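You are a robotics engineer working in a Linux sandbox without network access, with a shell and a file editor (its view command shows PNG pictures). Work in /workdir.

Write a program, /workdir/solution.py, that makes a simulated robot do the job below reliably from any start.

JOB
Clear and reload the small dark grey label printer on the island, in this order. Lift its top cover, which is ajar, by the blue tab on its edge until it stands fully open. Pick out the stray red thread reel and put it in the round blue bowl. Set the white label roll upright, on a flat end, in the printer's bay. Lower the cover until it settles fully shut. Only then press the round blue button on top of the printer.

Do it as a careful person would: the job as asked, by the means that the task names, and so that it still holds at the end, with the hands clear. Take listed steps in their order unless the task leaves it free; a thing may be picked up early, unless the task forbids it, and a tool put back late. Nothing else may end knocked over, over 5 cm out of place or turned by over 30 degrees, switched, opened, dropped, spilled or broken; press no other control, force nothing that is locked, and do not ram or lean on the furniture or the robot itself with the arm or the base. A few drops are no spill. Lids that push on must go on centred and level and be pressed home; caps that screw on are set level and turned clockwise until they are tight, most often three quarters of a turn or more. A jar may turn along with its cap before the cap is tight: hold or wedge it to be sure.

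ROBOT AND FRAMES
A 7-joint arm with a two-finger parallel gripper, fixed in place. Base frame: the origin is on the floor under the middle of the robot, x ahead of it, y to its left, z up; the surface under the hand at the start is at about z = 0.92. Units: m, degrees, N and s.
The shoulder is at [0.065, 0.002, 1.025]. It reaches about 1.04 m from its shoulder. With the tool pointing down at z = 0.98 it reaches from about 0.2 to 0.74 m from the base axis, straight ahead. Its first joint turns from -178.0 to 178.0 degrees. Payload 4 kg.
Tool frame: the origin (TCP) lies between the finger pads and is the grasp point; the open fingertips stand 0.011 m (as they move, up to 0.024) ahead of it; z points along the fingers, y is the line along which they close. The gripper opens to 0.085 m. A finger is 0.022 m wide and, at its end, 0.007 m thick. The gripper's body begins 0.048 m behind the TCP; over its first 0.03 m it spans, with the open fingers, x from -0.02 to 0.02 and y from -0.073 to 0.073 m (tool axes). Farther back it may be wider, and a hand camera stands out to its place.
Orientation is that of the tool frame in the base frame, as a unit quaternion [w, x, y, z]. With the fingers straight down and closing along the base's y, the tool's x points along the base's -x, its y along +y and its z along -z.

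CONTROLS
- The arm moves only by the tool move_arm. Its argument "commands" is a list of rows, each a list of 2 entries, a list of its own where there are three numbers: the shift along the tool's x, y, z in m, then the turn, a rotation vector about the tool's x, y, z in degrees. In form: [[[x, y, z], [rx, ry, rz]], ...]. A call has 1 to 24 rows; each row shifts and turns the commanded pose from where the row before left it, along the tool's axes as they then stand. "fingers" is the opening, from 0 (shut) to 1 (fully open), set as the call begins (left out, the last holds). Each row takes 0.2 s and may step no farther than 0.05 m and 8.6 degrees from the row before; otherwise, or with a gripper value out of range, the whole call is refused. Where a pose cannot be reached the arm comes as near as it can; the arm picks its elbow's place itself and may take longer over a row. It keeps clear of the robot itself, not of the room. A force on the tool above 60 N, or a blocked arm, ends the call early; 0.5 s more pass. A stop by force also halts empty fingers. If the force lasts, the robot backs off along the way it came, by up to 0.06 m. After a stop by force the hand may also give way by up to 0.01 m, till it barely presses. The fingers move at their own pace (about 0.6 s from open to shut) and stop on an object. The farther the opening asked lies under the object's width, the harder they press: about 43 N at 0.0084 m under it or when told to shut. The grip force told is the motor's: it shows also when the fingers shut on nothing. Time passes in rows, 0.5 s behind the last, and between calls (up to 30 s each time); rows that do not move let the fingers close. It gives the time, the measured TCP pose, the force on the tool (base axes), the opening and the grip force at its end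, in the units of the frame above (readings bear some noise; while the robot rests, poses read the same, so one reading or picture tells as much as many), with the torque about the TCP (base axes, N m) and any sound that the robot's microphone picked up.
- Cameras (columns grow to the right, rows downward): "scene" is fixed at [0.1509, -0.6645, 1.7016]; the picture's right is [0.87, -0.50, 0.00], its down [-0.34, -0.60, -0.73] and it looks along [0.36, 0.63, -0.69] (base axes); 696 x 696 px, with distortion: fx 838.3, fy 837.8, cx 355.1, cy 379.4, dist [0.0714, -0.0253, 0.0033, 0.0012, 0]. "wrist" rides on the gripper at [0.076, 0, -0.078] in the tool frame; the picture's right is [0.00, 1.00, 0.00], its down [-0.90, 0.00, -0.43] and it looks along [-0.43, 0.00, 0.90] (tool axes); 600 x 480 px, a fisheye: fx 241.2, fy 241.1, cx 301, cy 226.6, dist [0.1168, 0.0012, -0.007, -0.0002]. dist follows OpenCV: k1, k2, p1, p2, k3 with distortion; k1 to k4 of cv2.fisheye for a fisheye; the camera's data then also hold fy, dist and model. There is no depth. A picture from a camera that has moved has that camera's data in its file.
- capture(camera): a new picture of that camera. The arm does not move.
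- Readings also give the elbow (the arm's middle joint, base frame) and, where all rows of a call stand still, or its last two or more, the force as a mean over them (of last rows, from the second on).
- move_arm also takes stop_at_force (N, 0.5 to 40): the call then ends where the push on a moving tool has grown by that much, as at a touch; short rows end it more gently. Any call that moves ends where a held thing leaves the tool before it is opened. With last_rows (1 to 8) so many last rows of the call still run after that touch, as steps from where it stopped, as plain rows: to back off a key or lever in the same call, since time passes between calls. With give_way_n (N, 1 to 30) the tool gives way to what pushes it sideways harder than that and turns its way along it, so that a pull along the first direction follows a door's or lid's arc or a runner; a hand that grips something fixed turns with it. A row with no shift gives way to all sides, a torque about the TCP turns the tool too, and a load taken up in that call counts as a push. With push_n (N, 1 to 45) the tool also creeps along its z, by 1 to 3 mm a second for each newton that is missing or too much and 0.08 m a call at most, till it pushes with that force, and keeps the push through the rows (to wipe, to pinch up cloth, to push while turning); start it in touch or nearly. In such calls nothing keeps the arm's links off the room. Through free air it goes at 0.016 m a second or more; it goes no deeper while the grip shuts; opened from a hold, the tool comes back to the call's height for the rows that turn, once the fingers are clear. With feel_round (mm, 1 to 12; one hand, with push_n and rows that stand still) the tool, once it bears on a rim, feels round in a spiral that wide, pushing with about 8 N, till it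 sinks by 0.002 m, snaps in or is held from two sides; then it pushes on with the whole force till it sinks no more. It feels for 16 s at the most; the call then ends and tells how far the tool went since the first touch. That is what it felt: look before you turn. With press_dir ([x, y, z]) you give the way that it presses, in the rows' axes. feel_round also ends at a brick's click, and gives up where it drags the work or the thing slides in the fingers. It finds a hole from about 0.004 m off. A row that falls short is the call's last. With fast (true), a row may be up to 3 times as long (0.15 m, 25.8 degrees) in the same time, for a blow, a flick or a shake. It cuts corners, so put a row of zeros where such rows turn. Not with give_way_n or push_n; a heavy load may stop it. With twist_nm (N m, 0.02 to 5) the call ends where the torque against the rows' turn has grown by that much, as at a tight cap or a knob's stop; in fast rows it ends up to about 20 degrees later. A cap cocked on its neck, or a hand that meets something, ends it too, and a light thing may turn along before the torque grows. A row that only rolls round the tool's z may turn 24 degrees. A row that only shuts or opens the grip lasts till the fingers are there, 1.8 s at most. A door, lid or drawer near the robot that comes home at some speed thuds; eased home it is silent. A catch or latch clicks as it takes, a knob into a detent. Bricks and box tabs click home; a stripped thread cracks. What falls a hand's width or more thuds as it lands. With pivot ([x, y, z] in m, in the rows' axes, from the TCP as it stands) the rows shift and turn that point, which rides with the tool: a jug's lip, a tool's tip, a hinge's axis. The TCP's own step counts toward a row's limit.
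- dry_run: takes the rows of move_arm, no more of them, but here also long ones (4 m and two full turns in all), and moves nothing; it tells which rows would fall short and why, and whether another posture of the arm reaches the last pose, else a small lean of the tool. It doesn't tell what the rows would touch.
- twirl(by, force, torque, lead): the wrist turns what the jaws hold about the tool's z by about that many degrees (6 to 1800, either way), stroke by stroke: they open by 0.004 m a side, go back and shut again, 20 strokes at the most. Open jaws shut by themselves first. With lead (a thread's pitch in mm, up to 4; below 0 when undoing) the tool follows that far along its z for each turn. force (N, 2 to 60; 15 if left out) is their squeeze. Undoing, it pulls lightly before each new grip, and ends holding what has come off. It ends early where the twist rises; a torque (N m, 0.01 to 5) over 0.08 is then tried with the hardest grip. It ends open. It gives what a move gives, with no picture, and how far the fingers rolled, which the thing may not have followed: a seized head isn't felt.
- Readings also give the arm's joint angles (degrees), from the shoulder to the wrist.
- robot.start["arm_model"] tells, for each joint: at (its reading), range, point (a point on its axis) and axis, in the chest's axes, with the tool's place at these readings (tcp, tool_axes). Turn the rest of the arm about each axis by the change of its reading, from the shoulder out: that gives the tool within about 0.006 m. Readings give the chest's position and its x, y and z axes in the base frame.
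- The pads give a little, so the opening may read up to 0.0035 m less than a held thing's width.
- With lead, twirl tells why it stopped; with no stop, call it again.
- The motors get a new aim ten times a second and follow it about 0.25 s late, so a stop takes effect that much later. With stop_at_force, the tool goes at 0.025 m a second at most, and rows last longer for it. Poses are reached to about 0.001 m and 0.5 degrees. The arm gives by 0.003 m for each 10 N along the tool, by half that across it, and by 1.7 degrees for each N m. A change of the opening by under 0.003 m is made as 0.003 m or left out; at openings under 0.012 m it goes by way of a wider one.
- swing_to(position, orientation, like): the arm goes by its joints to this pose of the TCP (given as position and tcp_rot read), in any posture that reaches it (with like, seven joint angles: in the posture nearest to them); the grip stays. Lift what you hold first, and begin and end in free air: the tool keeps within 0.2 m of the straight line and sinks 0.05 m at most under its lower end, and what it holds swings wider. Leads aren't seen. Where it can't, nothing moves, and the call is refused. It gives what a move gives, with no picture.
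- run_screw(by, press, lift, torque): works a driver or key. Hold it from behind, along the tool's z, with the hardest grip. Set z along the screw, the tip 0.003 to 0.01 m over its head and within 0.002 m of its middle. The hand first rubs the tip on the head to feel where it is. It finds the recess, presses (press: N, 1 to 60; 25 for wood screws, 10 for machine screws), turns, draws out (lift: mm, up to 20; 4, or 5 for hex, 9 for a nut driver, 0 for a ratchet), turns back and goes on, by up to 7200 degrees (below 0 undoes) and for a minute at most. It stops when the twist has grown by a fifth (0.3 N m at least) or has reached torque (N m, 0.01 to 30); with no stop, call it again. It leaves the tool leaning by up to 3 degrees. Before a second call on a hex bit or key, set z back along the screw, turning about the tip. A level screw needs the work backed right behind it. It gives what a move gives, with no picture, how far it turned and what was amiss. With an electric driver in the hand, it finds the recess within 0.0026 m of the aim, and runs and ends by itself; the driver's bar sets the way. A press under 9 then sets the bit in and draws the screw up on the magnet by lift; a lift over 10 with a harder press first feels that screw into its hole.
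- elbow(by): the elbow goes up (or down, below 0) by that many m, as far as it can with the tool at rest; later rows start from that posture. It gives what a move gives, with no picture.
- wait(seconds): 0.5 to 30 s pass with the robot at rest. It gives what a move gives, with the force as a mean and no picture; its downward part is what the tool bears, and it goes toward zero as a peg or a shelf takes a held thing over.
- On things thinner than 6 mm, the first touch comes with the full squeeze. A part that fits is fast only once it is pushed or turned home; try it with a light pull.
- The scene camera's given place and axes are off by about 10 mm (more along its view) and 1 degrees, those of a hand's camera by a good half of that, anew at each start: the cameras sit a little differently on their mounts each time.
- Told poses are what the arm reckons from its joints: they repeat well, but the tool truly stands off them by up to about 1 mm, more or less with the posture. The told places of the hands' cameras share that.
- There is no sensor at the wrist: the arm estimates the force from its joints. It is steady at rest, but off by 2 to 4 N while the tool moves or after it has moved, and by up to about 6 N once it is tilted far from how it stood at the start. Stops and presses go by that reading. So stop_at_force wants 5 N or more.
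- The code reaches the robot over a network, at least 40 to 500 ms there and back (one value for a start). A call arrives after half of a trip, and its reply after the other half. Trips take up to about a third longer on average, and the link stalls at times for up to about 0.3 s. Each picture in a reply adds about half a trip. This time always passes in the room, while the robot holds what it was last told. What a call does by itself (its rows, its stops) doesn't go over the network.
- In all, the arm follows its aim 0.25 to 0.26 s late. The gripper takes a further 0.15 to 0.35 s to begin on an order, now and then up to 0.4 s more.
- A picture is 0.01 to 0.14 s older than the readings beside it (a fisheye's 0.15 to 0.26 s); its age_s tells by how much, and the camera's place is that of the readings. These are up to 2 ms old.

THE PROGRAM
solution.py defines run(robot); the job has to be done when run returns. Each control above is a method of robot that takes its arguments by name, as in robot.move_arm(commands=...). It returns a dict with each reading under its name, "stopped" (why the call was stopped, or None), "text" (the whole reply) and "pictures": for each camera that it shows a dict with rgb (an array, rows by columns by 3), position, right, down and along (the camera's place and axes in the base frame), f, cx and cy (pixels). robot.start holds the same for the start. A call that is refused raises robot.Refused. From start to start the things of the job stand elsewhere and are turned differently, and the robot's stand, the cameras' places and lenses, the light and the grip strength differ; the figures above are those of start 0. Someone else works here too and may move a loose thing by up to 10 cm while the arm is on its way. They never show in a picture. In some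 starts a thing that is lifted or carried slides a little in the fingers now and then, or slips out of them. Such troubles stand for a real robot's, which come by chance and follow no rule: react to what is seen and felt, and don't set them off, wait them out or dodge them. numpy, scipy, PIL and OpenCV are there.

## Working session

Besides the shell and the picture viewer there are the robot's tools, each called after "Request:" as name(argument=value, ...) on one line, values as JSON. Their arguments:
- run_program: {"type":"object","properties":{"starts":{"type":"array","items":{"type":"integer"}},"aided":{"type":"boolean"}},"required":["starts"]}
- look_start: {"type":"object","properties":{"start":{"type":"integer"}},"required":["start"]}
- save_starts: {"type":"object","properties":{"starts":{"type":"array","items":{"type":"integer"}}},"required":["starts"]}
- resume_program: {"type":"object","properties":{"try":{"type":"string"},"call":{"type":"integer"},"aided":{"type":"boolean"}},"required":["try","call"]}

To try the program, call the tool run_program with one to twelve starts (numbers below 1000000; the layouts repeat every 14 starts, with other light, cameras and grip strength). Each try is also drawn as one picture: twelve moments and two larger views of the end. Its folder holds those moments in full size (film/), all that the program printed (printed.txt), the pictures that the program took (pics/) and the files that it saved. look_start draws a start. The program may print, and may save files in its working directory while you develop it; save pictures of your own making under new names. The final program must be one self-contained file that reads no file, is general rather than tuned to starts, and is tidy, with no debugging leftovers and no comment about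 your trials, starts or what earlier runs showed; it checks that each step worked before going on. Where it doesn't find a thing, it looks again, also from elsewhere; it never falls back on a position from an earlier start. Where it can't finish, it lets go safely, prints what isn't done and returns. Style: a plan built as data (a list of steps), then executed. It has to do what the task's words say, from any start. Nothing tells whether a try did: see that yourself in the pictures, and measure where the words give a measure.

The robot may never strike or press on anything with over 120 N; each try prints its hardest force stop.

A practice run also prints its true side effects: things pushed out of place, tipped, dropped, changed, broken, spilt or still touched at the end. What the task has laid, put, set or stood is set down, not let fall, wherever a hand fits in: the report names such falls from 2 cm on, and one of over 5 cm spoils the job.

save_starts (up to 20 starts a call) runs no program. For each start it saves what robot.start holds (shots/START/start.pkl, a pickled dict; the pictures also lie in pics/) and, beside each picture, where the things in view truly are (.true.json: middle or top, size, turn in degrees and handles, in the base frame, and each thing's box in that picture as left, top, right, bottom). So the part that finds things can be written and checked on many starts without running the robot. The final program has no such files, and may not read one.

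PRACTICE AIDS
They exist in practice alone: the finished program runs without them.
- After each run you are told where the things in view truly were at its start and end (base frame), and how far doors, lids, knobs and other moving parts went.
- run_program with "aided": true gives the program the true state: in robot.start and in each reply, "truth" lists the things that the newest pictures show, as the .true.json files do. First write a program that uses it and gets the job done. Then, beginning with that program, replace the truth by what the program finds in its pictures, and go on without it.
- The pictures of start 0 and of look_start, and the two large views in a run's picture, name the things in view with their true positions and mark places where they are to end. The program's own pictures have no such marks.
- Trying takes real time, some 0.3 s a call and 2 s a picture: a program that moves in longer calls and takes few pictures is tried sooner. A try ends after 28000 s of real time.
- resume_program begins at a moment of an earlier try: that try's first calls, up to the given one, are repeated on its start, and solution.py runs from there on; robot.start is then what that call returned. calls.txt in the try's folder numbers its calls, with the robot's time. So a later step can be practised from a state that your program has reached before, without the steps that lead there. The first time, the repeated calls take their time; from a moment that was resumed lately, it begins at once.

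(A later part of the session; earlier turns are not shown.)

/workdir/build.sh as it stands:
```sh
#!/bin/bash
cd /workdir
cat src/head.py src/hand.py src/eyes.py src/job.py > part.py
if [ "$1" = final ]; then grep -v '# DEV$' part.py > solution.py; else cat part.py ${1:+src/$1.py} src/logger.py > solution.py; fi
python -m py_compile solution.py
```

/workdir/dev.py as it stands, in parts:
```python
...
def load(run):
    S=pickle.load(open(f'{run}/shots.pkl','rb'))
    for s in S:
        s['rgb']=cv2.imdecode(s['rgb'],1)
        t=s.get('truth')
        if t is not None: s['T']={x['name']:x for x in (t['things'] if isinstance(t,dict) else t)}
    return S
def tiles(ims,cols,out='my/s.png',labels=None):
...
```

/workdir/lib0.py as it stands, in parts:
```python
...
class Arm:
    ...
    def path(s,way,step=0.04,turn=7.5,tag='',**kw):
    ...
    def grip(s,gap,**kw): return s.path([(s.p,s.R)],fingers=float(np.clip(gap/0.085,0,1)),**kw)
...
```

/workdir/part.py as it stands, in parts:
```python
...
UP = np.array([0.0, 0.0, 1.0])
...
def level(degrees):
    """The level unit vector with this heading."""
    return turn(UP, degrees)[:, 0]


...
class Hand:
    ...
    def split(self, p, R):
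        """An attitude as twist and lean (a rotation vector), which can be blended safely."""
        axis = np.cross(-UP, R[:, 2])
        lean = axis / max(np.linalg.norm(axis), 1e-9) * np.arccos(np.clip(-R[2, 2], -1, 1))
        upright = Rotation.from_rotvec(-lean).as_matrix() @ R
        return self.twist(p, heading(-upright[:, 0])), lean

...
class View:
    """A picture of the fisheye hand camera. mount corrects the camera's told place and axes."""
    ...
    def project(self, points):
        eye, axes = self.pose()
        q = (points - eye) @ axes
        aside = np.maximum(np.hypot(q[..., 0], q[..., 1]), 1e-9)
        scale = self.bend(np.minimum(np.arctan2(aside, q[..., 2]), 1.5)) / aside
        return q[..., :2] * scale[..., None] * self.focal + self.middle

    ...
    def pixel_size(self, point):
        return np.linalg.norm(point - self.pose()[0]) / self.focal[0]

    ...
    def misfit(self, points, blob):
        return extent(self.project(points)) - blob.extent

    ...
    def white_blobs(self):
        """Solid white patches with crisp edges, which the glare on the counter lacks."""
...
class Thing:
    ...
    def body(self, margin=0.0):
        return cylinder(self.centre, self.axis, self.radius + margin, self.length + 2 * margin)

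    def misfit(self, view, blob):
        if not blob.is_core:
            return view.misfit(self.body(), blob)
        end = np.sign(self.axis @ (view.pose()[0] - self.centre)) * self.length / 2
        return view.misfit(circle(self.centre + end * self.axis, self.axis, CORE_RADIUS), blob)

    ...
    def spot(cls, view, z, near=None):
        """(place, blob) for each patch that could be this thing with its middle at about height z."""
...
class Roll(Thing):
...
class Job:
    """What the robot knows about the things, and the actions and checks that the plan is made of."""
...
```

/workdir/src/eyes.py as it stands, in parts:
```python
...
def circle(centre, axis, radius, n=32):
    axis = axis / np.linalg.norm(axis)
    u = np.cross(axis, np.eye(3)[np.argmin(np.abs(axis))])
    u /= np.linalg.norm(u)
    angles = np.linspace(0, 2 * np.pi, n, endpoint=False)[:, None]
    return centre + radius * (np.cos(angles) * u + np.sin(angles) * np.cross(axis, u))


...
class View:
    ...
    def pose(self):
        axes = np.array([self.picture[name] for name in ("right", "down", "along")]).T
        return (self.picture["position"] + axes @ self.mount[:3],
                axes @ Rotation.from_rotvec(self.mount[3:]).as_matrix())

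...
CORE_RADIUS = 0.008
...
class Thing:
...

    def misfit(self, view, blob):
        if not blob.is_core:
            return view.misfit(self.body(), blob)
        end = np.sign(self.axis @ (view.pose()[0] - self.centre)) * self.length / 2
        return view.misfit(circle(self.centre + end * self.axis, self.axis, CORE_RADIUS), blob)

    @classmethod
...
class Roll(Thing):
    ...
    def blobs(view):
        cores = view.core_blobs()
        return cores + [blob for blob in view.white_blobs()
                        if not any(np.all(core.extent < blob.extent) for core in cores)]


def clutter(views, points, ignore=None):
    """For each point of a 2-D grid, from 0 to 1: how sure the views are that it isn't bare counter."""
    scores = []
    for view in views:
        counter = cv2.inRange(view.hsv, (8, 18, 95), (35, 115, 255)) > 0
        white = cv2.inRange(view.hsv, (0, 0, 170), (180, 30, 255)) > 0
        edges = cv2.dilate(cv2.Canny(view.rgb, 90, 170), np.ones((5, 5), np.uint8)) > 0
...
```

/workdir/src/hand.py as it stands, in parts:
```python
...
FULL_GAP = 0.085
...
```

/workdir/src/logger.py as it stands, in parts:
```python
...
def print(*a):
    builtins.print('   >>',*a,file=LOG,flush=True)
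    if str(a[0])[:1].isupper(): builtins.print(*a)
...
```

View /workdir/runs/018_start100/film.png

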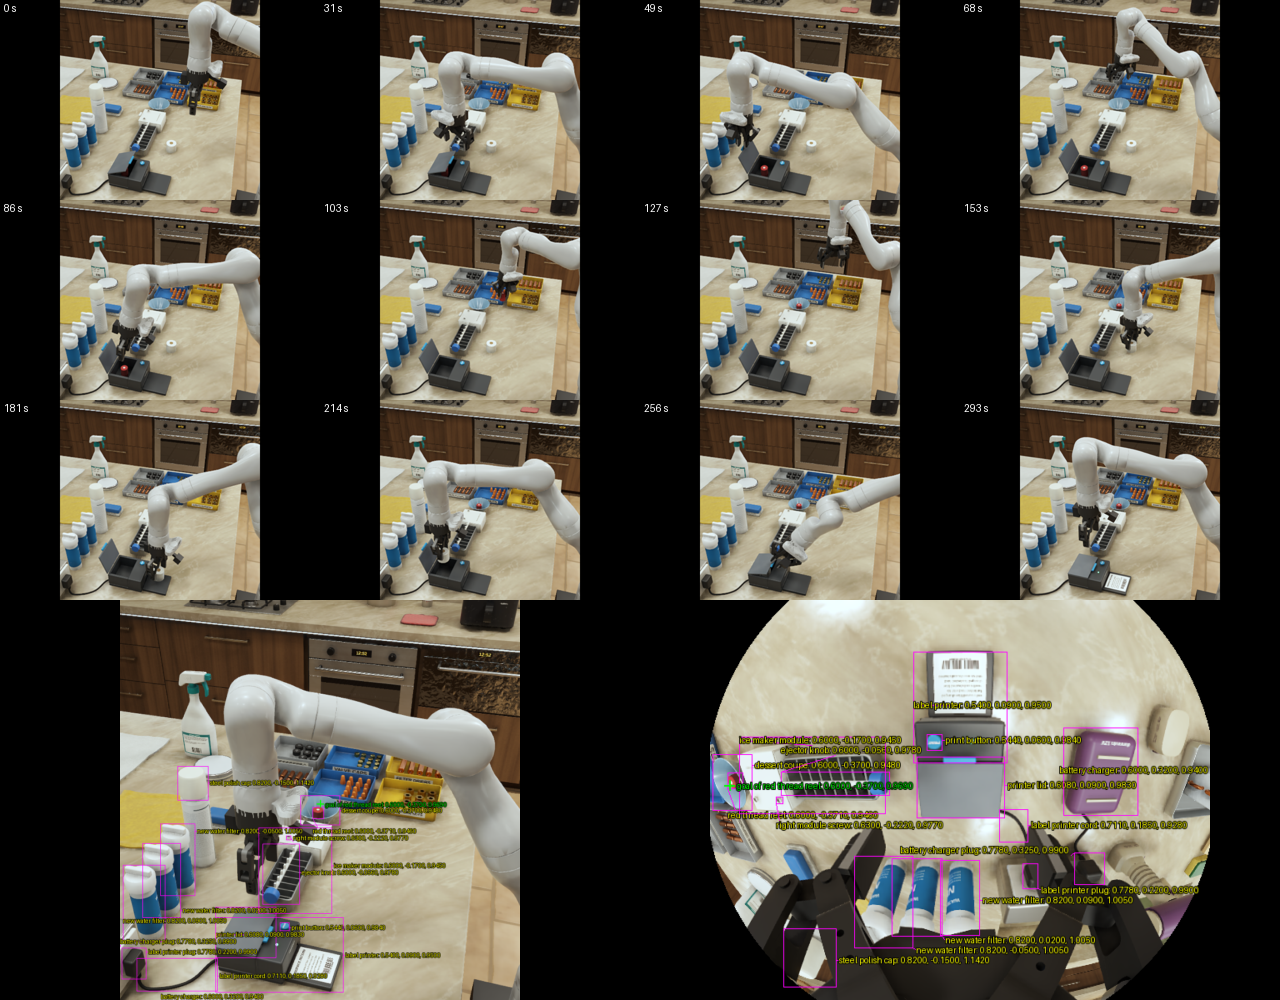

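View /workdir/runs/018_start102/film.png

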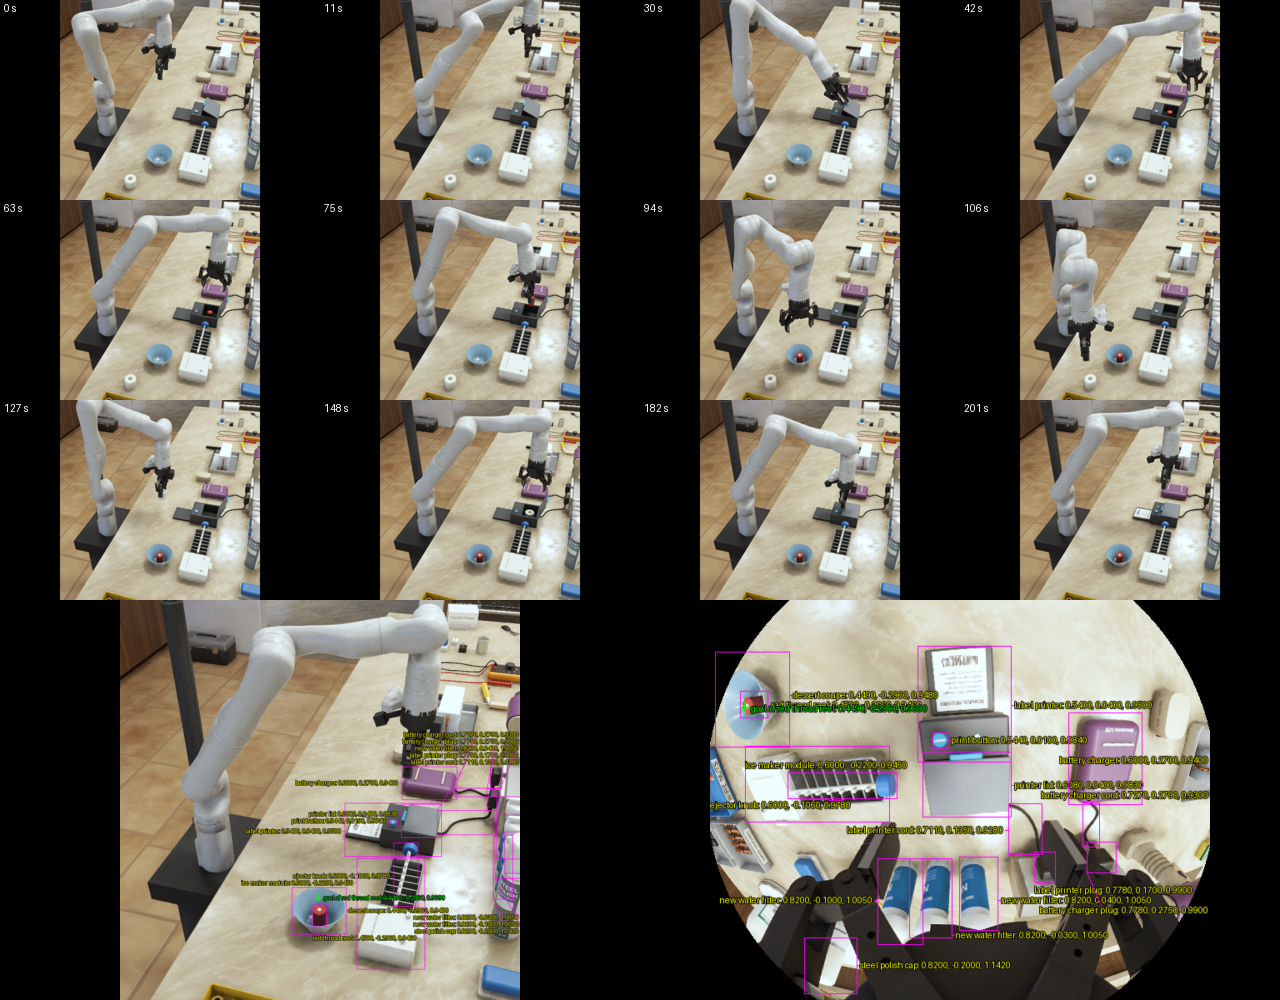

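```bash
cd /workdir && grep ">>" runs/018_start105/log.txt | grep -v "costs\|refit" | cut -c1-150; grep ">>" runs/018_start106/log.txt | grep -v "costs\|refit" | cut -c1-150 | head -22; tail -12 runs/018_start102/log.txt | cut -c1-220
```

```text
   >> fit [0.5995 0.0894 0.9829] -0.3049292704397963 24.88735565082105 8 0 [ 0.0001  0.0019 -0.0064  0.0014  0.0065 -0.0083]
   >> cover 109.75
   >> bowl [ 0.3981 -0.3335  0.976 ]
   >> measure reel [0.5556 0.0896 0.9561] [0. 0. 1.] 2 0.0005163984061873828
   >> grip -0.159 0 [ 0.2079 -0.0011 -0.9781] 0.048 [0. 0. 0.] 0.006926844511879013
   >> pick [0.558  0.09   0.9519]
   >> bowl held [ 0.3979 -0.3332  0.976 ]
   >> set_down 0.0012999999999999678 [0.7, 0.9, -0.6]
   >> bowl [ 0.398  -0.3335  0.976 ]
   >> measure roll [ 0.2354 -0.126   0.9395] [0. 0. 1.] 2 0.0007363950872287314
   >> grip 0.0 45 [ 0.  0. -1.] 0.068 [0. 0. 0.] inf
   >> pick [ 0.2361 -0.126   0.94  ]
   >> Trying to stand the roll in the bay: the roll slipped out of the fingers.
   >> measure roll [0.4291 0.0918 0.9554] [0. 0. 1.] 2 0.0014086771914796872
   >> grip 0.17 15 [ 0.  0. -1.] 0.068 [0. 0. 0.] inf
   >> pick [0.428  0.093  0.9554]
   >> set_down 9.999999999998899e-05 [-0.4, -0.5, 5.1]
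   >> measure roll [ 0.2963 -0.0782  0.9379] [0. 0. 1.] 2 0.0008478384033729468
   >> grip 0.001 30 [ 0.  0. -1.] 0.068 [0. 0. 0.] inf
   >> pick [ 0.2965 -0.0776  0.94  ]
   >> set_down -9.999999999998899e-05 [-0.1, -0.3, 0.2]
   >> measure roll [0.5565 0.0882 0.9499] [0. 0. 1.] 2 0.0007989387638252524
   >> cover 109.75
   >> cover 15.5
   >> latched True [-0.0003  0.0001  0.0243]
   >> cover 2.0
   >> clicked True [-0.      0.0002  0.0227]
   >> lit True
   >> fit [0.6496 0.0396 0.9827] -0.420150047930757 25.12752619870818 8 0 [ 0.002  -0.0032 -0.0038 -0.0013  0.0157  0.0033]
   >> cover 108.75
   >> bowl [ 0.598  -0.4188  0.976 ]
   >> measure reel [0.6059 0.0401 0.9541] [0. 0. 1.] 2 0.00031766346713056213
   >> grip -0.16 0 [ 0.2074 -0.0151 -0.9781] 0.048 [0. 0. 0.] 0.00608083645595664
   >> pick [0.6076 0.0402 0.9517]
   >> Trying to put the reel in the bowl: the reel slipped out of the fingers.
   >> bowl [ 0.5984 -0.4185  0.976 ]
   >> measure reel [ 0.4809 -0.0258  0.9374] [0. 0. 1.] 2 0.0002946066377827739
   >> grip 0.082 90 [ 0.  0. -1.] 0.052000000000000005 [0. 0. 0.] inf
   >> pick [ 0.4349 -0.0528  0.94  ]
   >> Trying to put the reel in the bowl: the reel doesn't show where it was.
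   >> bowl [ 0.5982 -0.4186  0.976 ]
   >> measure reel [ 0.4347 -0.0532  0.9375] [0. 0. 1.] 2 0.0003865789449269378
   >> grip 0.007 45 [ 0.  0. -1.] 0.052000000000000005 [0. 0. 0.] inf
   >> pick [ 0.4342 -0.0522  0.94  ]
   >> bowl held [ 0.5983 -0.4184  0.976 ]
   >> set_down 0.0044999999999999485 [0.7, 0.4, 0.6]
   >> bowl [ 0.5984 -0.4187  0.976 ]
   >> measure roll [ 0.4933 -0.3046  0.9376] [0. 0. 1.] 2 0.0007043071260786109
   >> grip 0.009 45 [ 0.  0. -1.] 0.068 [0. 0. 0.] inf
   >> pick [ 0.4932 -0.3042  0.94  ]
#121 capture[26] cover_is_shut>cover_angle
   >> cover -0.25
#122 press_button>travel>fly 12 f=0.00 t 190.7 [0.5434, 0.0092, 1.0595] F [-0.7, -0.3, 1.3] gap 0.0 26.6 q [-15, 27, -27, 72, 12, 84, 163] 
#123 press_button>travel>fly 2 t 191.7 [0.5433, 0.0098, 1.0253] F [0.4, 0.1, 0.9] gap 0.0 27.5 q [-15, 28, -27, 77, 12, 78, 161] 
#124 press_button>press>move 18 s=13.00 t 195.3 [0.5435, 0.0098, 1.0093] F [-1.1, 1.3, 3.3] gap 0.0 23.9 q [-15, 28, -25, 80, 12, 75, 162] heard: click | stopped in row 15: the force on the tool changed by as much 
   >> clicked True [-0.0002  0.0004  0.0243]
#125 button_was_pressed>travel>rise>fly 3 t 196.5 [0.543, 0.0104, 1.0588] F [0.7, -0.2, -0.9] gap 0.0 27.2 q [-15, 26, -26, 73, 11, 83, 163] 
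#126 button_was_pressed>travel>fly 2 f=1.00 t 197.5 [0.5706, 0.039, 1.0815] F [-0.6, -0.1, 0.1] gap 0.0828 0.0 q [-9, 31, -26, 62, 13, 90, 162] 
#128 capture[27] button_was_pressed
   >> lit False
#129 withdraw>move 4 t 200.3 [0.5708, 0.0387, 1.111] F [-0.6, 0.7, -0.3] gap 0.0852 0.1 q [-9, 31, -26, 56, 13, 96, 163] 
#130 withdraw>fly 2 t 201.4 [0.5711, 0.0386, 1.1404] F [-0.2, 0.5, 0.2] gap 0.0852 0.1 q [-7, 31, -26, 50, 14, 102, 164] 
```

```bash
cd /workdir && grep -n "capture\[" runs/018_start105/log.txt | sed -n 19,32p; python - <<'E'
import pickle,cv2,numpy as np
s=pickle.load(open('runs/018_start105/shots.pkl','rb'))
ims=[]
for i in range(20,28):
    im=cv2.imdecode(s[i]['rgb'],1)[...,::-1].copy()
    im=im[40:400,120:480].copy()
    cv2.putText(im,str(i),(5,25),0,0.8,(0,0,255),2)
    ims.append(im)
cv2.imwrite('my/a105.png',np.vstack([np.hstack(ims[:4]),np.hstack(ims[4:])]))
E
```

```text
69:#74 capture[18] roll_to_bay>find>measure
75:#78 capture[19] roll_to_bay>pick>take
87:#89 capture[20] roll_to_bay>find>measure
89:#92 capture[21] roll_to_bay>find>measure
93:#95 capture[22] roll_to_bay>turn_over>free_place
97:#99 capture[23] roll_to_bay>turn_over>pick>take
111:#112 capture[24] roll_to_bay>find>measure
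113:#115 capture[25] roll_to_bay>find>measure
119:#119 capture[26] roll_to_bay>pick>take
127:#127 capture[27] roll_to_bay
134:#134 capture[28] roll_in_bay>measure
136:#137 capture[29] roll_in_bay>measure
142:#142 capture[30] shut_cover>cover_angle
147:#147 capture[31] shut_cover>swing_cover
```

View /workdir/my/a105.png

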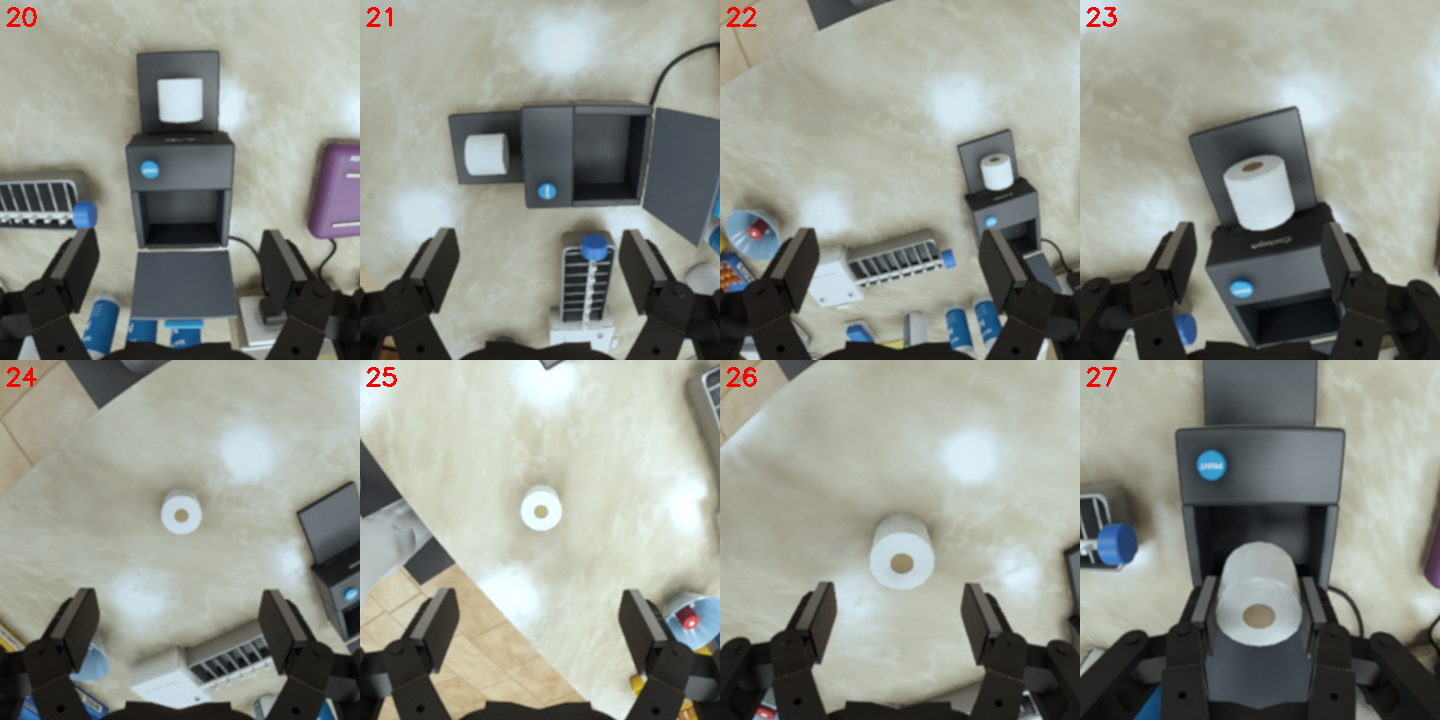

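```bash
cd /workdir && sed -n 88,92p runs/018_start105/log.txt | cut -c1-200; cat dev.py; cat t_lie.py | head -30
```

```text
#90 roll_to_bay>find>measure>travel>fly 13 f=1.00 t 142.1 [0.4876, 0.0914, 1.1197] F [1.1, -0.8, 0.9] gap 0.0852 0.0 q [-16, 22, -44, 72, 15, 92, 62] 
#92 capture[21] roll_to_bay>find>measure
   >> costs [np.float64(31.1), np.float64(30.7), np.float64(53.3), np.float64(33.4), np.float64(30.7)] [-2, 47, 86, 178]
   >> measure roll [0.4291 0.0918 0.9554] [0. 0. 1.] 2 0.0014086771914796872
#93 roll_to_bay>turn_over>free_place>travel>fly 13 f=1.00 t 147.2 [0.3282, -0.03, 1.2] F [0.5, 0.5, 0.2] gap 0.0852 0.1 q [-58, -6, -43, 82, -4, 102, 174] 
import pickle, cv2, numpy as np, glob
np.set_printoptions(precision=4, suppress=True, linewidth=200)
def load(run):
    S=pickle.load(open(f'{run}/shots.pkl','rb'))
    for s in S:
        s['rgb']=cv2.imdecode(s['rgb'],1)
        t=s.get('truth')
        if t is not None: s['T']={x['name']:x for x in (t['things'] if isinstance(t,dict) else t)}
    return S
def tiles(ims,cols,out='my/s.png',labels=None):
    ims=[np.ascontiguousarray(i if i.ndim==3 else np.dstack([i]*3)) for i in ims]
    h=max(i.shape[0] for i in ims); w=max(i.shape[1] for i in ims)
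    W=np.zeros((h*((len(ims)+cols-1)//cols),w*cols,3),np.uint8)
    for k,i in enumerate(ims):
        if labels: i=i.copy(); cv2.putText(i,str(labels[k]),(3,14),0,0.45,(255,0,255),1,cv2.LINE_AA)
        W[k//cols*h:k//cols*h+i.shape[0],k%cols*w:k%cols*w+i.shape[1]]=i
    cv2.imwrite(out,W[...,::-1])
from dev import *
from part import *
import re,time
def mount(run): return np.array(re.search(r'>> fit \[(.*?)\] (\S+) (\S+) \d+ \S+ \[(.*?)\]',open(run+'/log.txt').read())[4].split(),float)
run='runs/009_start60'; m=mount(run)
S=load(run); k0=max(k for k,s in enumerate(S) if 'lay_then>pick' in s['tag'])+1
c=np.array([0.331,-0.111,0.942]); ims=[];labs=[]; si={}
def crop(v,c,f,lab):
    u=v.project(c).astype(int)
    im=cv2.resize(np.pad(v.rgb,((45,45),(45,45),(0,0)))[u[1]:u[1]+90,u[0]:u[0]+90],None,fx=2,fy=2,interpolation=cv2.INTER_CUBIC)
    for b in f: cv2.polylines(im,[((b.outline-u+45.5)*2).astype(np.int32)],True,(255,0,0),1)
    ims.append(im); labs.append(lab)
for k,s in list(enumerate(S))[k0:k0+13]:
    v=View(s,m); u=v.project(c).astype(int); t=time.time(); f=Roll.spot(v,0.94); t=time.time()-t
    if not(20<u[0]<580 and 0<u[1]<440): continue
    for p,b in f:
        if apart(p,c)<0.03: si[k]=(v,b)
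    crop(v,c,[b for _,b in f],f"{k} {len(f)}")
print(t)
for ks in ([19,20],[21,22,23,24],[19,20,21,22,23,24],[25,31]):
    th,e=Roll.fit(c+0.004,[si[k] for k in ks if k in si]); print(ks,(th.centre-c)*1000,round(heading(th.axis)),th.upright,round(e*1000,1))
# upright rolls by their white body alone
for run in sorted(glob.glob('runs/008_*'))[:12:2]:
    m=mount(run); V=[View(s,m) for s in load(run) if 'measure' in s['tag'] and 'roll' in s['tag']]
    for pair in (V[:2],V[-2:]):
        f=[(v,Roll.spot(v,0.94)) for v in pair]
        if not all(x[1] for x in f): continue
        t0,_=Roll.fit(f[0][1][0][0],[(v,x[0][1]) for v,x in f])
        w=[(v,b) for v in pair for b in v.white_blobs() if np.linalg.norm(b.middle-v.project(t0.centre))<15]
        crop(pair[0],t0.centre,[b for v,b in w if v is pair[0]],run[-2:])
```

```bash
cd /workdir && cat > t_l2.py <<'E'
from dev import *
from part import *
import re,time
def mount(run): return np.array(re.search(r'>> fit \[(.*?)\] (\S+) (\S+) \d+ \S+ \[(.*?)\]',open(run+'/log.txt').read())[4].split(),float)
run='runs/018_start105'; m=mount(run)
S=load(run); c=np.array([0.429,0.092,0.953]); ims=[]; si={}
for k in (20,21,22,23):
    v=View(S[k],m); f=Roll.spot(v,0.953,c); print(k,[(p,b.is_core) for p,b in f])
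    w=[b for b in v.white_blobs() if np.linalg.norm(b.middle-v.project(c))<15]
    si[k]=(v,w[0])
def fit(ks,start):
    def posed(x): return Roll(x[:3]/100, level(10*x[3]) if len(x)>3 else UP)
    r=least_squares(lambda x:np.concatenate([posed(x).misfit(*si[k]) for k in ks]),np.r_[c*100,start],loss='cauchy',f_scale=1.0)
    return posed(r.x),r
for ks in ([20,21],[20,21,22,23]):
  for st in ([],[0.]):
    t,r=fit(ks,st); print(ks,t.centre,t.axis,round(r.cost,1),r.fun.reshape(len(ks),-1).mean(1))
    if len(ks)==2:
      for k in (20,21,23):
        v,b=si[k]; u=v.project(c).astype(int); z=4
        im=cv2.resize(v.rgb[u[1]-50:u[1]+50,u[0]-50:u[0]+50],None,fx=z,fy=z,interpolation=cv2.INTER_CUBIC)
        cv2.polylines(im,[((b.outline-u+50.5)*z).astype(np.int32)],True,(255,0,0),1)
        h=cv2.convexHull(v.project(t.body()).astype(np.float32))[:,0]
        cv2.polylines(im,[((h-u+50.5)*z).astype(np.int32)],True,(0,200,0),1)
        ims.append(im)
tiles(ims,3)
E
python t_l2.py
```

```text
20 [(array([0.43  , 0.0916, 0.953 ]), False)]
21 [(array([0.4265, 0.0907, 0.953 ]), False)]
22 [(array([0.4326, 0.0926, 0.953 ]), False)]
23 [(array([0.4313, 0.0913, 0.953 ]), False)]
[20, 21] [0.4291 0.0918 0.9554] [0. 0. 1.] 31.0 [-0.1729  0.0049]
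[20, 21] [0.4276 0.0897 0.9497] [ 0.9989 -0.0462  0.    ] 30.7 [2.4167 0.6084]
[20, 21, 22, 23] [0.4286 0.0926 0.9546] [0. 0. 1.] 66.5 [-0.2371 -0.0553  0.622  -0.4791]
[20, 21, 22, 23] [0.4294 0.0913 0.9533] [ 1.     -0.0098  0.    ] 53.6 [2.7422 1.0281 1.1191 0.907 ]
```

View /workdir/my/s.png

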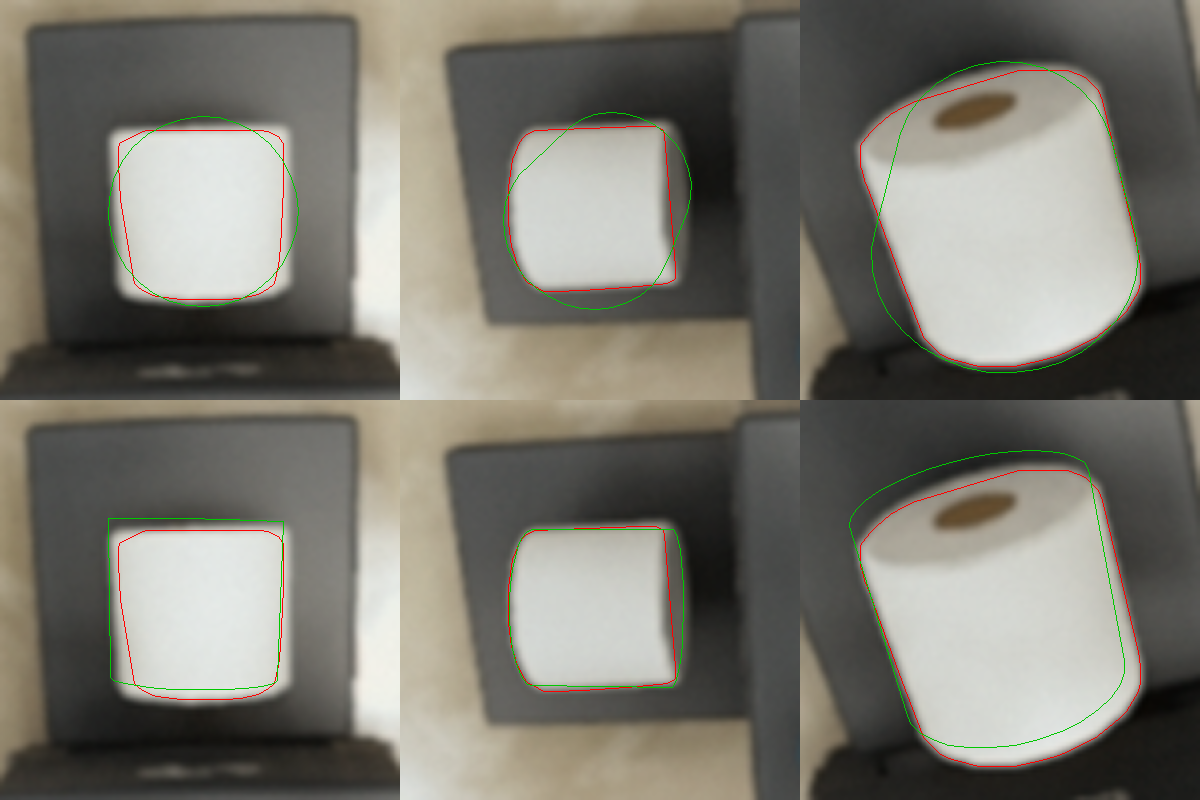

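```bash
cd /workdir && cat > t_l3.py <<'E'
from dev import *
import part
from part import *
import re,time,os,sys
from multiprocessing import Pool
def cases(run):
    txt=open(run+'/log.txt').read()
    mm=re.search(r'>> fit \[(.*?)\] (\S+) (\S+) \d+ \S+ \[(.*?)\]',txt)
    if not mm: return []
    m=np.array(mm[4].split(),float); S=load(run); ks=[]; out=[]
    for l in txt.splitlines():
        g=re.match(r'#\d+ capture\[(\d+)\] (.*)',l)
        if g: ks=ks+[int(g[1])] if g[2].endswith('measure') else []
        g=re.match(r'   >> measure (\w+) \[(.*?)\] \[(.*?)\] (\d)',l)
        if g:
            kind=Reel if g[1]=='reel' else Roll; c=np.array(g[2].split(),float); ax=np.array(g[3].split(),float)
            si=[]
            for k in ks[-int(g[4]):]:
                v=View(S[k],m)
                si+=[(v,b) for _,b in kind.spot(v,c[2],c)[:1]]
            if len(si)<2 or any(b.is_core for _,b in si): continue
            res=[]
            for share in (0,0.8,1.0):
                def posed(x): return kind(x[:3]/100, level(10*x[3]) if len(x)>3 else UP)
                def err(x):
                    e=np.array([posed(x).misfit(v,b) for v,b in si]); return (e-share*e.mean(1,keepdims=True)).ravel()
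                F=[least_squares(err,np.r_[c*100,st],loss='cauchy',f_scale=1.0,max_nfev=30) for st in ([],[0.],[4.5],[9.],[13.5])]
                ly=min(F[1:],key=lambda f:f.cost); b=min(F[0],ly,key=lambda f:f.cost)
                res.append((round(ly.cost/F[0].cost,2),round(b.x[2]/100,4),round(np.median(np.abs(b.fun))*si[0][0].pixel_size(c)*1000,1)))
            out.append((run[5:],g[1],ks[-1],'up' if ax[2]>0.5 else 'ly',res))
    return out
if __name__=='__main__':
    runs=[r for r in sorted(glob.glob('runs/0*')) if os.path.exists(r+'/shots.pkl') and r[5:8]>='009']
    R=[x for o in Pool(4).map(cases,runs) for x in o]
    pickle.dump(R,open('my/l3.pkl','wb'))
    for x in R:
        r=x[4]
        if x[1]=='roll' or x[3]=='ly' or min(q[0] for q in r)<1.5: print(x[0],x[1],x[2],x[3],*[f'{a:.2f}/{z:.4f}/{e}' for a,z,e in r])
    up=np.array([x[4] for x in R if x[1]=='reel' and x[3]=='up']); print(len(up),np.percentile(up[:,:,0],[0,10,50],axis=0),np.percentile(up[:,:,1],[0,10,50,90,100],axis=0))
E
nproc; time python t_l3.py
```

```text
2
010_start60 reel 22 up 2.74/0.9541/0.5 1.95/0.9585/0.6 1.46/0.9595/0.5
010_start60 reel 26 up 2.74/0.9544/0.5 1.86/0.9589/0.6 1.40/0.9600/0.6
010_start61 roll 21 ly 0.40/0.9400/0.7 0.18/0.9434/0.4 0.16/0.9438/0.4
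010_start61 roll 24 ly 0.45/0.9401/0.8 0.18/0.9439/0.4 0.16/0.9442/0.3
010_start61 roll 29 up 2.45/0.9383/0.7 3.12/0.9445/0.6 3.05/0.9459/0.5
010_start61 roll 32 up 2.01/0.9408/0.6 1.82/0.9397/0.6 1.73/0.9392/0.6
010_start61 roll 36 up 1.78/0.9510/0.3 1.28/0.9582/1.3 1.19/0.9604/1.4
010_start62 roll 24 ly 0.46/0.9398/0.8 0.17/0.9446/0.4 0.13/0.9449/0.3
010_start62 roll 32 ly 0.42/0.9399/0.8 0.17/0.9449/0.5 0.14/0.9454/0.4
010_start62 roll 36 ly 0.47/0.9390/0.8 0.18/0.9443/0.4 0.14/0.9446/0.4
010_start62 roll 40 ly 0.40/0.9395/0.7 0.21/0.9442/0.5 0.18/0.9445/0.5
010_start62 roll 45 up 2.97/0.9384/0.6 3.39/0.9436/0.5 3.11/0.9445/0.5
010_start62 roll 49 up 3.20/0.9389/0.5 4.02/0.9441/0.4 4.03/0.9452/0.5
010_start62 roll 53 up 1.76/0.9494/0.5 1.63/0.9585/0.9 1.45/0.9611/1.2
012_start61 roll 21 ly 0.48/0.9397/0.8 0.19/0.9437/0.5 0.15/0.9440/0.3
012_start61 roll 24 ly 0.43/0.9407/0.8 0.15/0.9443/0.4 0.12/0.9445/0.4
012_start62 roll 24 ly 0.49/0.9396/0.9 0.19/0.9445/0.4 0.15/0.9449/0.3
012_start62 roll 28 ly 0.24/0.9371/0.3 0.11/0.9435/0.3 0.09/0.9444/0.2
012_start66 roll 22 ly 0.39/0.9385/0.8 0.20/0.9419/0.5 0.18/0.9421/0.4
012_start66 roll 25 ly 0.32/0.9392/0.6 0.11/0.9425/0.3 0.09/0.9427/0.3
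012_start66 roll 30 ly 0.33/0.9389/0.6 0.12/0.9423/0.3 0.10/0.9426/0.3
018_start105 roll 21 up 0.99/0.9496/1.3 0.45/0.9584/0.6 0.34/0.9589/0.4
111 [[2.18 1.8  1.4 ]
 [2.83 2.35 1.89]
 [6.31 9.81 9.22]] [[0.9375 0.9388 0.9389]
 [0.9541 0.9537 0.9538]
 [0.9554 0.956  0.956 ]
 [0.9578 0.9592 0.9598]
 [0.9609 0.9619 0.9623]]
real	1m3.132s
user	1m43.791s
sys	0m3.216s
```

```bash
cd /workdir && python - <<'E'
s=open('src/eyes.py').read()
s=s.replace('''    def misfit(self, view, blob):
        if not blob.is_core:
            return view.misfit(self.body(), blob)
        end = np.sign(self.axis @ (view.pose()[0] - self.centre)) * self.length / 2
        return view.misfit(circle(self.centre + end * self.axis, self.axis, CORE_RADIUS), blob)
''','''    def misfit(self, view, blob):
        return view.misfit(self.body(), blob)
''')
s=s.replace('''                        if not any(np.all(core.extent < blob.extent) for core in cores)]
''','''                        if not any(np.all(core.extent < blob.extent) for core in cores)]

    def misfit(self, view, blob):
        if blob.is_core:
            end = np.sign(self.axis @ (view.pose()[0] - self.centre)) * self.length / 2
            return view.misfit(circle(self.centre + end * self.axis, self.axis, CORE_RADIUS), blob)
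        misfit = super().misfit(view, blob)
        return misfit - 0.75 * misfit.mean()    # shade shrinks a white patch: its shape tells more than its size
''')
open('src/eyes.py','w').write(s)
E
cat src/lay.py src/corner.py
```

```text
# dev harness: lay the roll on its side somewhere before the roll step (first pass only)
_roll_to_bay=Job.roll_to_bay
def lay_then(self):
    if not getattr(self,'laid',False):
        self.laid=True; hand=self.hand
        rng=np.random.default_rng(int(abs(self.mount[0])*1e7))
        roll,views=self.find(Roll)
        grip=self.choose_grip(roll,views); self.pick(roll,grip)
        place=self.printer.point((-0.3+rng.uniform(-.02,.04),rng.uniform(-.25,-0.05),0)); place[2]=COUNTER
        self.carry(place,hand.twisted(place,90))
        R=turn(level(hand.bearing(place)),62)@hand.twisted(place,90)
        hand.fly(place+(0.03+DESCENT)*UP-0.022*R[:,2],R); self.set_down(); hand.fly(at_height(hand.p,HOVER),hand.R)
        roll,views=self.find(Roll); print('Laid',roll.centre,roll.axis)
        if not roll.upright:
            grip=self.choose_grip(roll,views); self.pick(roll,grip)
            self.carry(place,hand.twisted(place,rng.uniform(0,170))); self.set_down()
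    _roll_to_bay(self)
PLAN[2]=PLAN[2]._replace(act=lay_then)


# dev harness: put the reel by the walls several times first
_r2b=Job.reel_to_bowl
TARGETS=[(17,-24),(11,27),(13,-28),(-11,-28),(22,19),(-22,-19),(0,29),(-21,-29),(21,29),(-6,29),(6,-29),(-21,19)]
def corner_then(self):
    hand=self.hand
    if not hasattr(self,'todo'):
        k=int(round(self.printer.hinge[1]*20-0.8)); self.todo=TARGETS[4*k:4*k+4]; self.placed=False
        self.find_bowl(); self.last_seen[Reel]=self.printer.point(BAY)
    while self.todo:
        if not self.printer_known: self.find_printer()
        pr=self.printer
        reel,views=self.find(Reel); off=((reel.centre-pr.hinge)@pr.axes-BAY)*1000
        print('Reel at',np.round(off[:2],1),reel.upright,'printer',np.round(pr.hinge[:2],4),round(pr.yaw,1))
        if not pr.has_in_bay(reel.centre): break
        if self.placed or abs(off[1])>9:
            if self.placed: self.todo.pop(0)
            self.placed=False
            self.draw_from_wall(reel); self.withdraw(); continue
        dx,dy=self.todo[0]; target=Reel(pr.point(BAY+[dx/1000,dy/1000,0.02])); d=target.centre-reel.centre; d[2]=0; g=self.edge_grip(target,-d)
        print('Wanted',dx,dy)
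        if self.room(reel,g)<-0.004: print('Harness room',self.room(reel,g))
        global SLIDE
        keep,SLIDE=SLIDE,0.0
        try: self.take(reel,g)
        finally: SLIDE=keep
        goal,R=hand.p+d,hand.R
        hand.follow([(hand.p+0.004*UP,R),(goal+0.004*UP,R)],step=0.004); self.feel_down(goal-0.005*UP,6,step=0.002)
        self.held=None; hand.set_gap(g.width+0.005); hand.move(hand.p+1.5*at_height(g.shift,0)+0.001*UP,step=0.003); hand.move(hand.p+0.06*UP,step=0.01)
        self.placed=True; self.last_seen[Reel]=target.centre; self.printer_known=False; self.withdraw()
    if not self.printer_known: self.find_printer()
    _r2b(self)
PLAN[1]=PLAN[1]._replace(act=corner_then)
```

```bash
cd /workdir && cat > src/drop.py <<'E'


# dev harness: open the fingers at a random moment of a carry, once for the reel and once for the roll
_init=Job.__init__
class Dropper:
    def __init__(s,robot): s.robot=robot; s.job=None; s.rng=np.random.default_rng(int(np.asarray(robot.start['pictures']['wrist']['rgb'],np.int64).sum())%100000); s.left={'reel':s.rng.integers(2,34),'roll':s.rng.integers(2,26)}
    def __getattr__(s,n): return getattr(s.robot,n)
    def move_arm(s,commands,**kw):
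        h=s.job.held
        if h is not None and s.left.get(h.name) is not None and not kw:
            k=s.left[h.name]
            if k<len(commands):
                s.left[h.name]=None
                if k: s.robot.move_arm(commands=commands[:k])
                r=s.robot.move_arm(commands=commands[k:k+5],fingers=(s.job.grip.width+0.004)/FULL_GAP)
                print('Dropped',h.name,r['position']); return dict(r,stopped='harness')
            s.left[h.name]=k-len(commands)
        return s.robot.move_arm(commands=commands,**kw)
def init(self,robot):
    d=Dropper(robot); _init(self,d); d.job=self
Job.__init__=init
E
./build.sh drop; grep -h "carry>travel>fly\|pick>rise>fly" runs/018_start10[123]/log.txt | cut -c1-90
```

```text
#48 reel_to_bowl>pick>rise>fly 5 t 95.2 [0.6033, 0.0894, 1.0604] F [-0.7, -0.1, -0.9] gap 
#49 reel_to_bowl>carry>travel>fly 7 t 97.4 [0.4812, 0.0886, 1.06] F [-0.9, -0.1, -0.1] gap
#50 reel_to_bowl>carry>travel>fly 24 t 103.1 [0.482, -0.3859, 1.0577] F [-0.5, -1.0, -0.9]
#52 reel_to_bowl>carry>travel>fly 4 t 105.8 [0.5486, -0.386, 1.0599] F [-1.5, -1.9, -0.7] 
#53 reel_to_bowl>carry>travel>fly 1 t 106.9 [0.5484, -0.3859, 1.0442] F [-0.8, -1.0, -0.8]
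#83 roll_to_bay>pick>rise>fly 5 t 156.5 [0.3795, -0.0826, 1.0606] F [-1.2, -0.5, -1.1] gap
#84 roll_to_bay>carry>travel>fly 11 t 159.7 [0.4811, 0.0906, 1.059] F [0.2, -1.5, -0.1] ga
#85 roll_to_bay>carry>travel>fly 7 t 161.8 [0.6085, 0.0898, 1.0596] F [0.8, -1.8, -0.1] ga
#86 roll_to_bay>carry>travel>fly 1 t 162.9 [0.6079, 0.0892, 1.0496] F [0.7, -0.7, -0.1] ga
#51 reel_to_bowl>pick>rise>fly 5 t 74.5 [0.6007, 0.0402, 1.0609] F [0.6, -0.2, 0.6] gap 0.
#52 reel_to_bowl>carry>travel>fly 7 t 76.5 [0.4804, 0.0425, 1.0594] F [1.3, -0.8, 1.3] gap
#53 reel_to_bowl>carry>travel>fly 17 t 80.6 [0.4446, -0.292, 1.0578] F [0.9, 0.1, -0.1] ga
#54 reel_to_bowl>carry>travel>fly 1 t 81.4 [0.4457, -0.2906, 1.045] F [-1.1, -1.5, 0.3] ga
#81 roll_to_bay>pick>rise>fly 5 t 120.3 [0.376, -0.4386, 1.0613] F [-0.2, -0.3, -0.7] gap 
#82 roll_to_bay>carry>travel>fly 2 t 121.3 [0.3551, -0.4382, 1.0595] F [0.8, 0.5, -0.1] ga
#83 roll_to_bay>carry>travel>fly 24 t 126.7 [0.368, 0.024, 1.0609] F [-1.0, -0.6, -0.3] ga
#84 roll_to_bay>carry>travel>fly 1 t 127.5 [0.3685, 0.043, 1.0612] F [-1.5, 0.7, -0.7] gap
#85 roll_to_bay>carry>travel>fly 12 t 130.5 [0.6077, 0.0387, 1.0601] F [-1.5, 0.4, -1.4] g
#86 roll_to_bay>carry>travel>fly 1 t 131.3 [0.607, 0.0372, 1.0482] F [-1.2, 0.7, 0.6] gap 
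#51 reel_to_bowl>pick>rise>fly 5 t 106.6 [0.6006, 0.1384, 1.0601] F [-0.7, 0.7, 1.5] gap 0
#52 reel_to_bowl>carry>travel>fly 7 t 108.9 [0.4802, 0.1388, 1.0599] F [1.4, 0.3, 1.6] gap
#53 reel_to_bowl>carry>travel>fly 23 t 114.4 [0.4763, -0.3165, 1.061] F [-1.0, -0.2, 2.0] 
#54 reel_to_bowl>carry>travel>fly 6 t 116.6 [0.5957, -0.3168, 1.0605] F [-0.6, 0.8, 1.6] g
#55 reel_to_bowl>carry>travel>fly 1 t 117.9 [0.5945, -0.3164, 1.0437] F [0.5, -0.8, 2.0] g
#82 roll_to_bay>pick>rise>fly 5 t 167.0 [0.479, -0.3488, 1.0604] F [0.2, 0.0, -1.0] gap 0.
#83 roll_to_bay>carry>travel>fly 1 t 168.1 [0.4778, -0.3495, 1.06] F [-0.6, 1.3, 0.3] gap 
#84 roll_to_bay>carry>travel>fly 24 t 173.8 [0.4794, 0.1203, 1.0605] F [-1.1, 1.1, 1.5] ga
#85 roll_to_bay>carry>travel>fly 1 t 174.9 [0.4794, 0.1398, 1.0604] F [-0.2, 0.1, 1.5] gap
#86 roll_to_bay>carry>travel>fly 7 t 177.2 [0.6067, 0.1389, 1.0603] F [-1.1, -1.5, 0.2] ga
#87 roll_to_bay>carry>travel>fly 1 t 178.3 [0.6071, 0.1385, 1.0506] F [-0.9, 1.1, 2.1] gap
```

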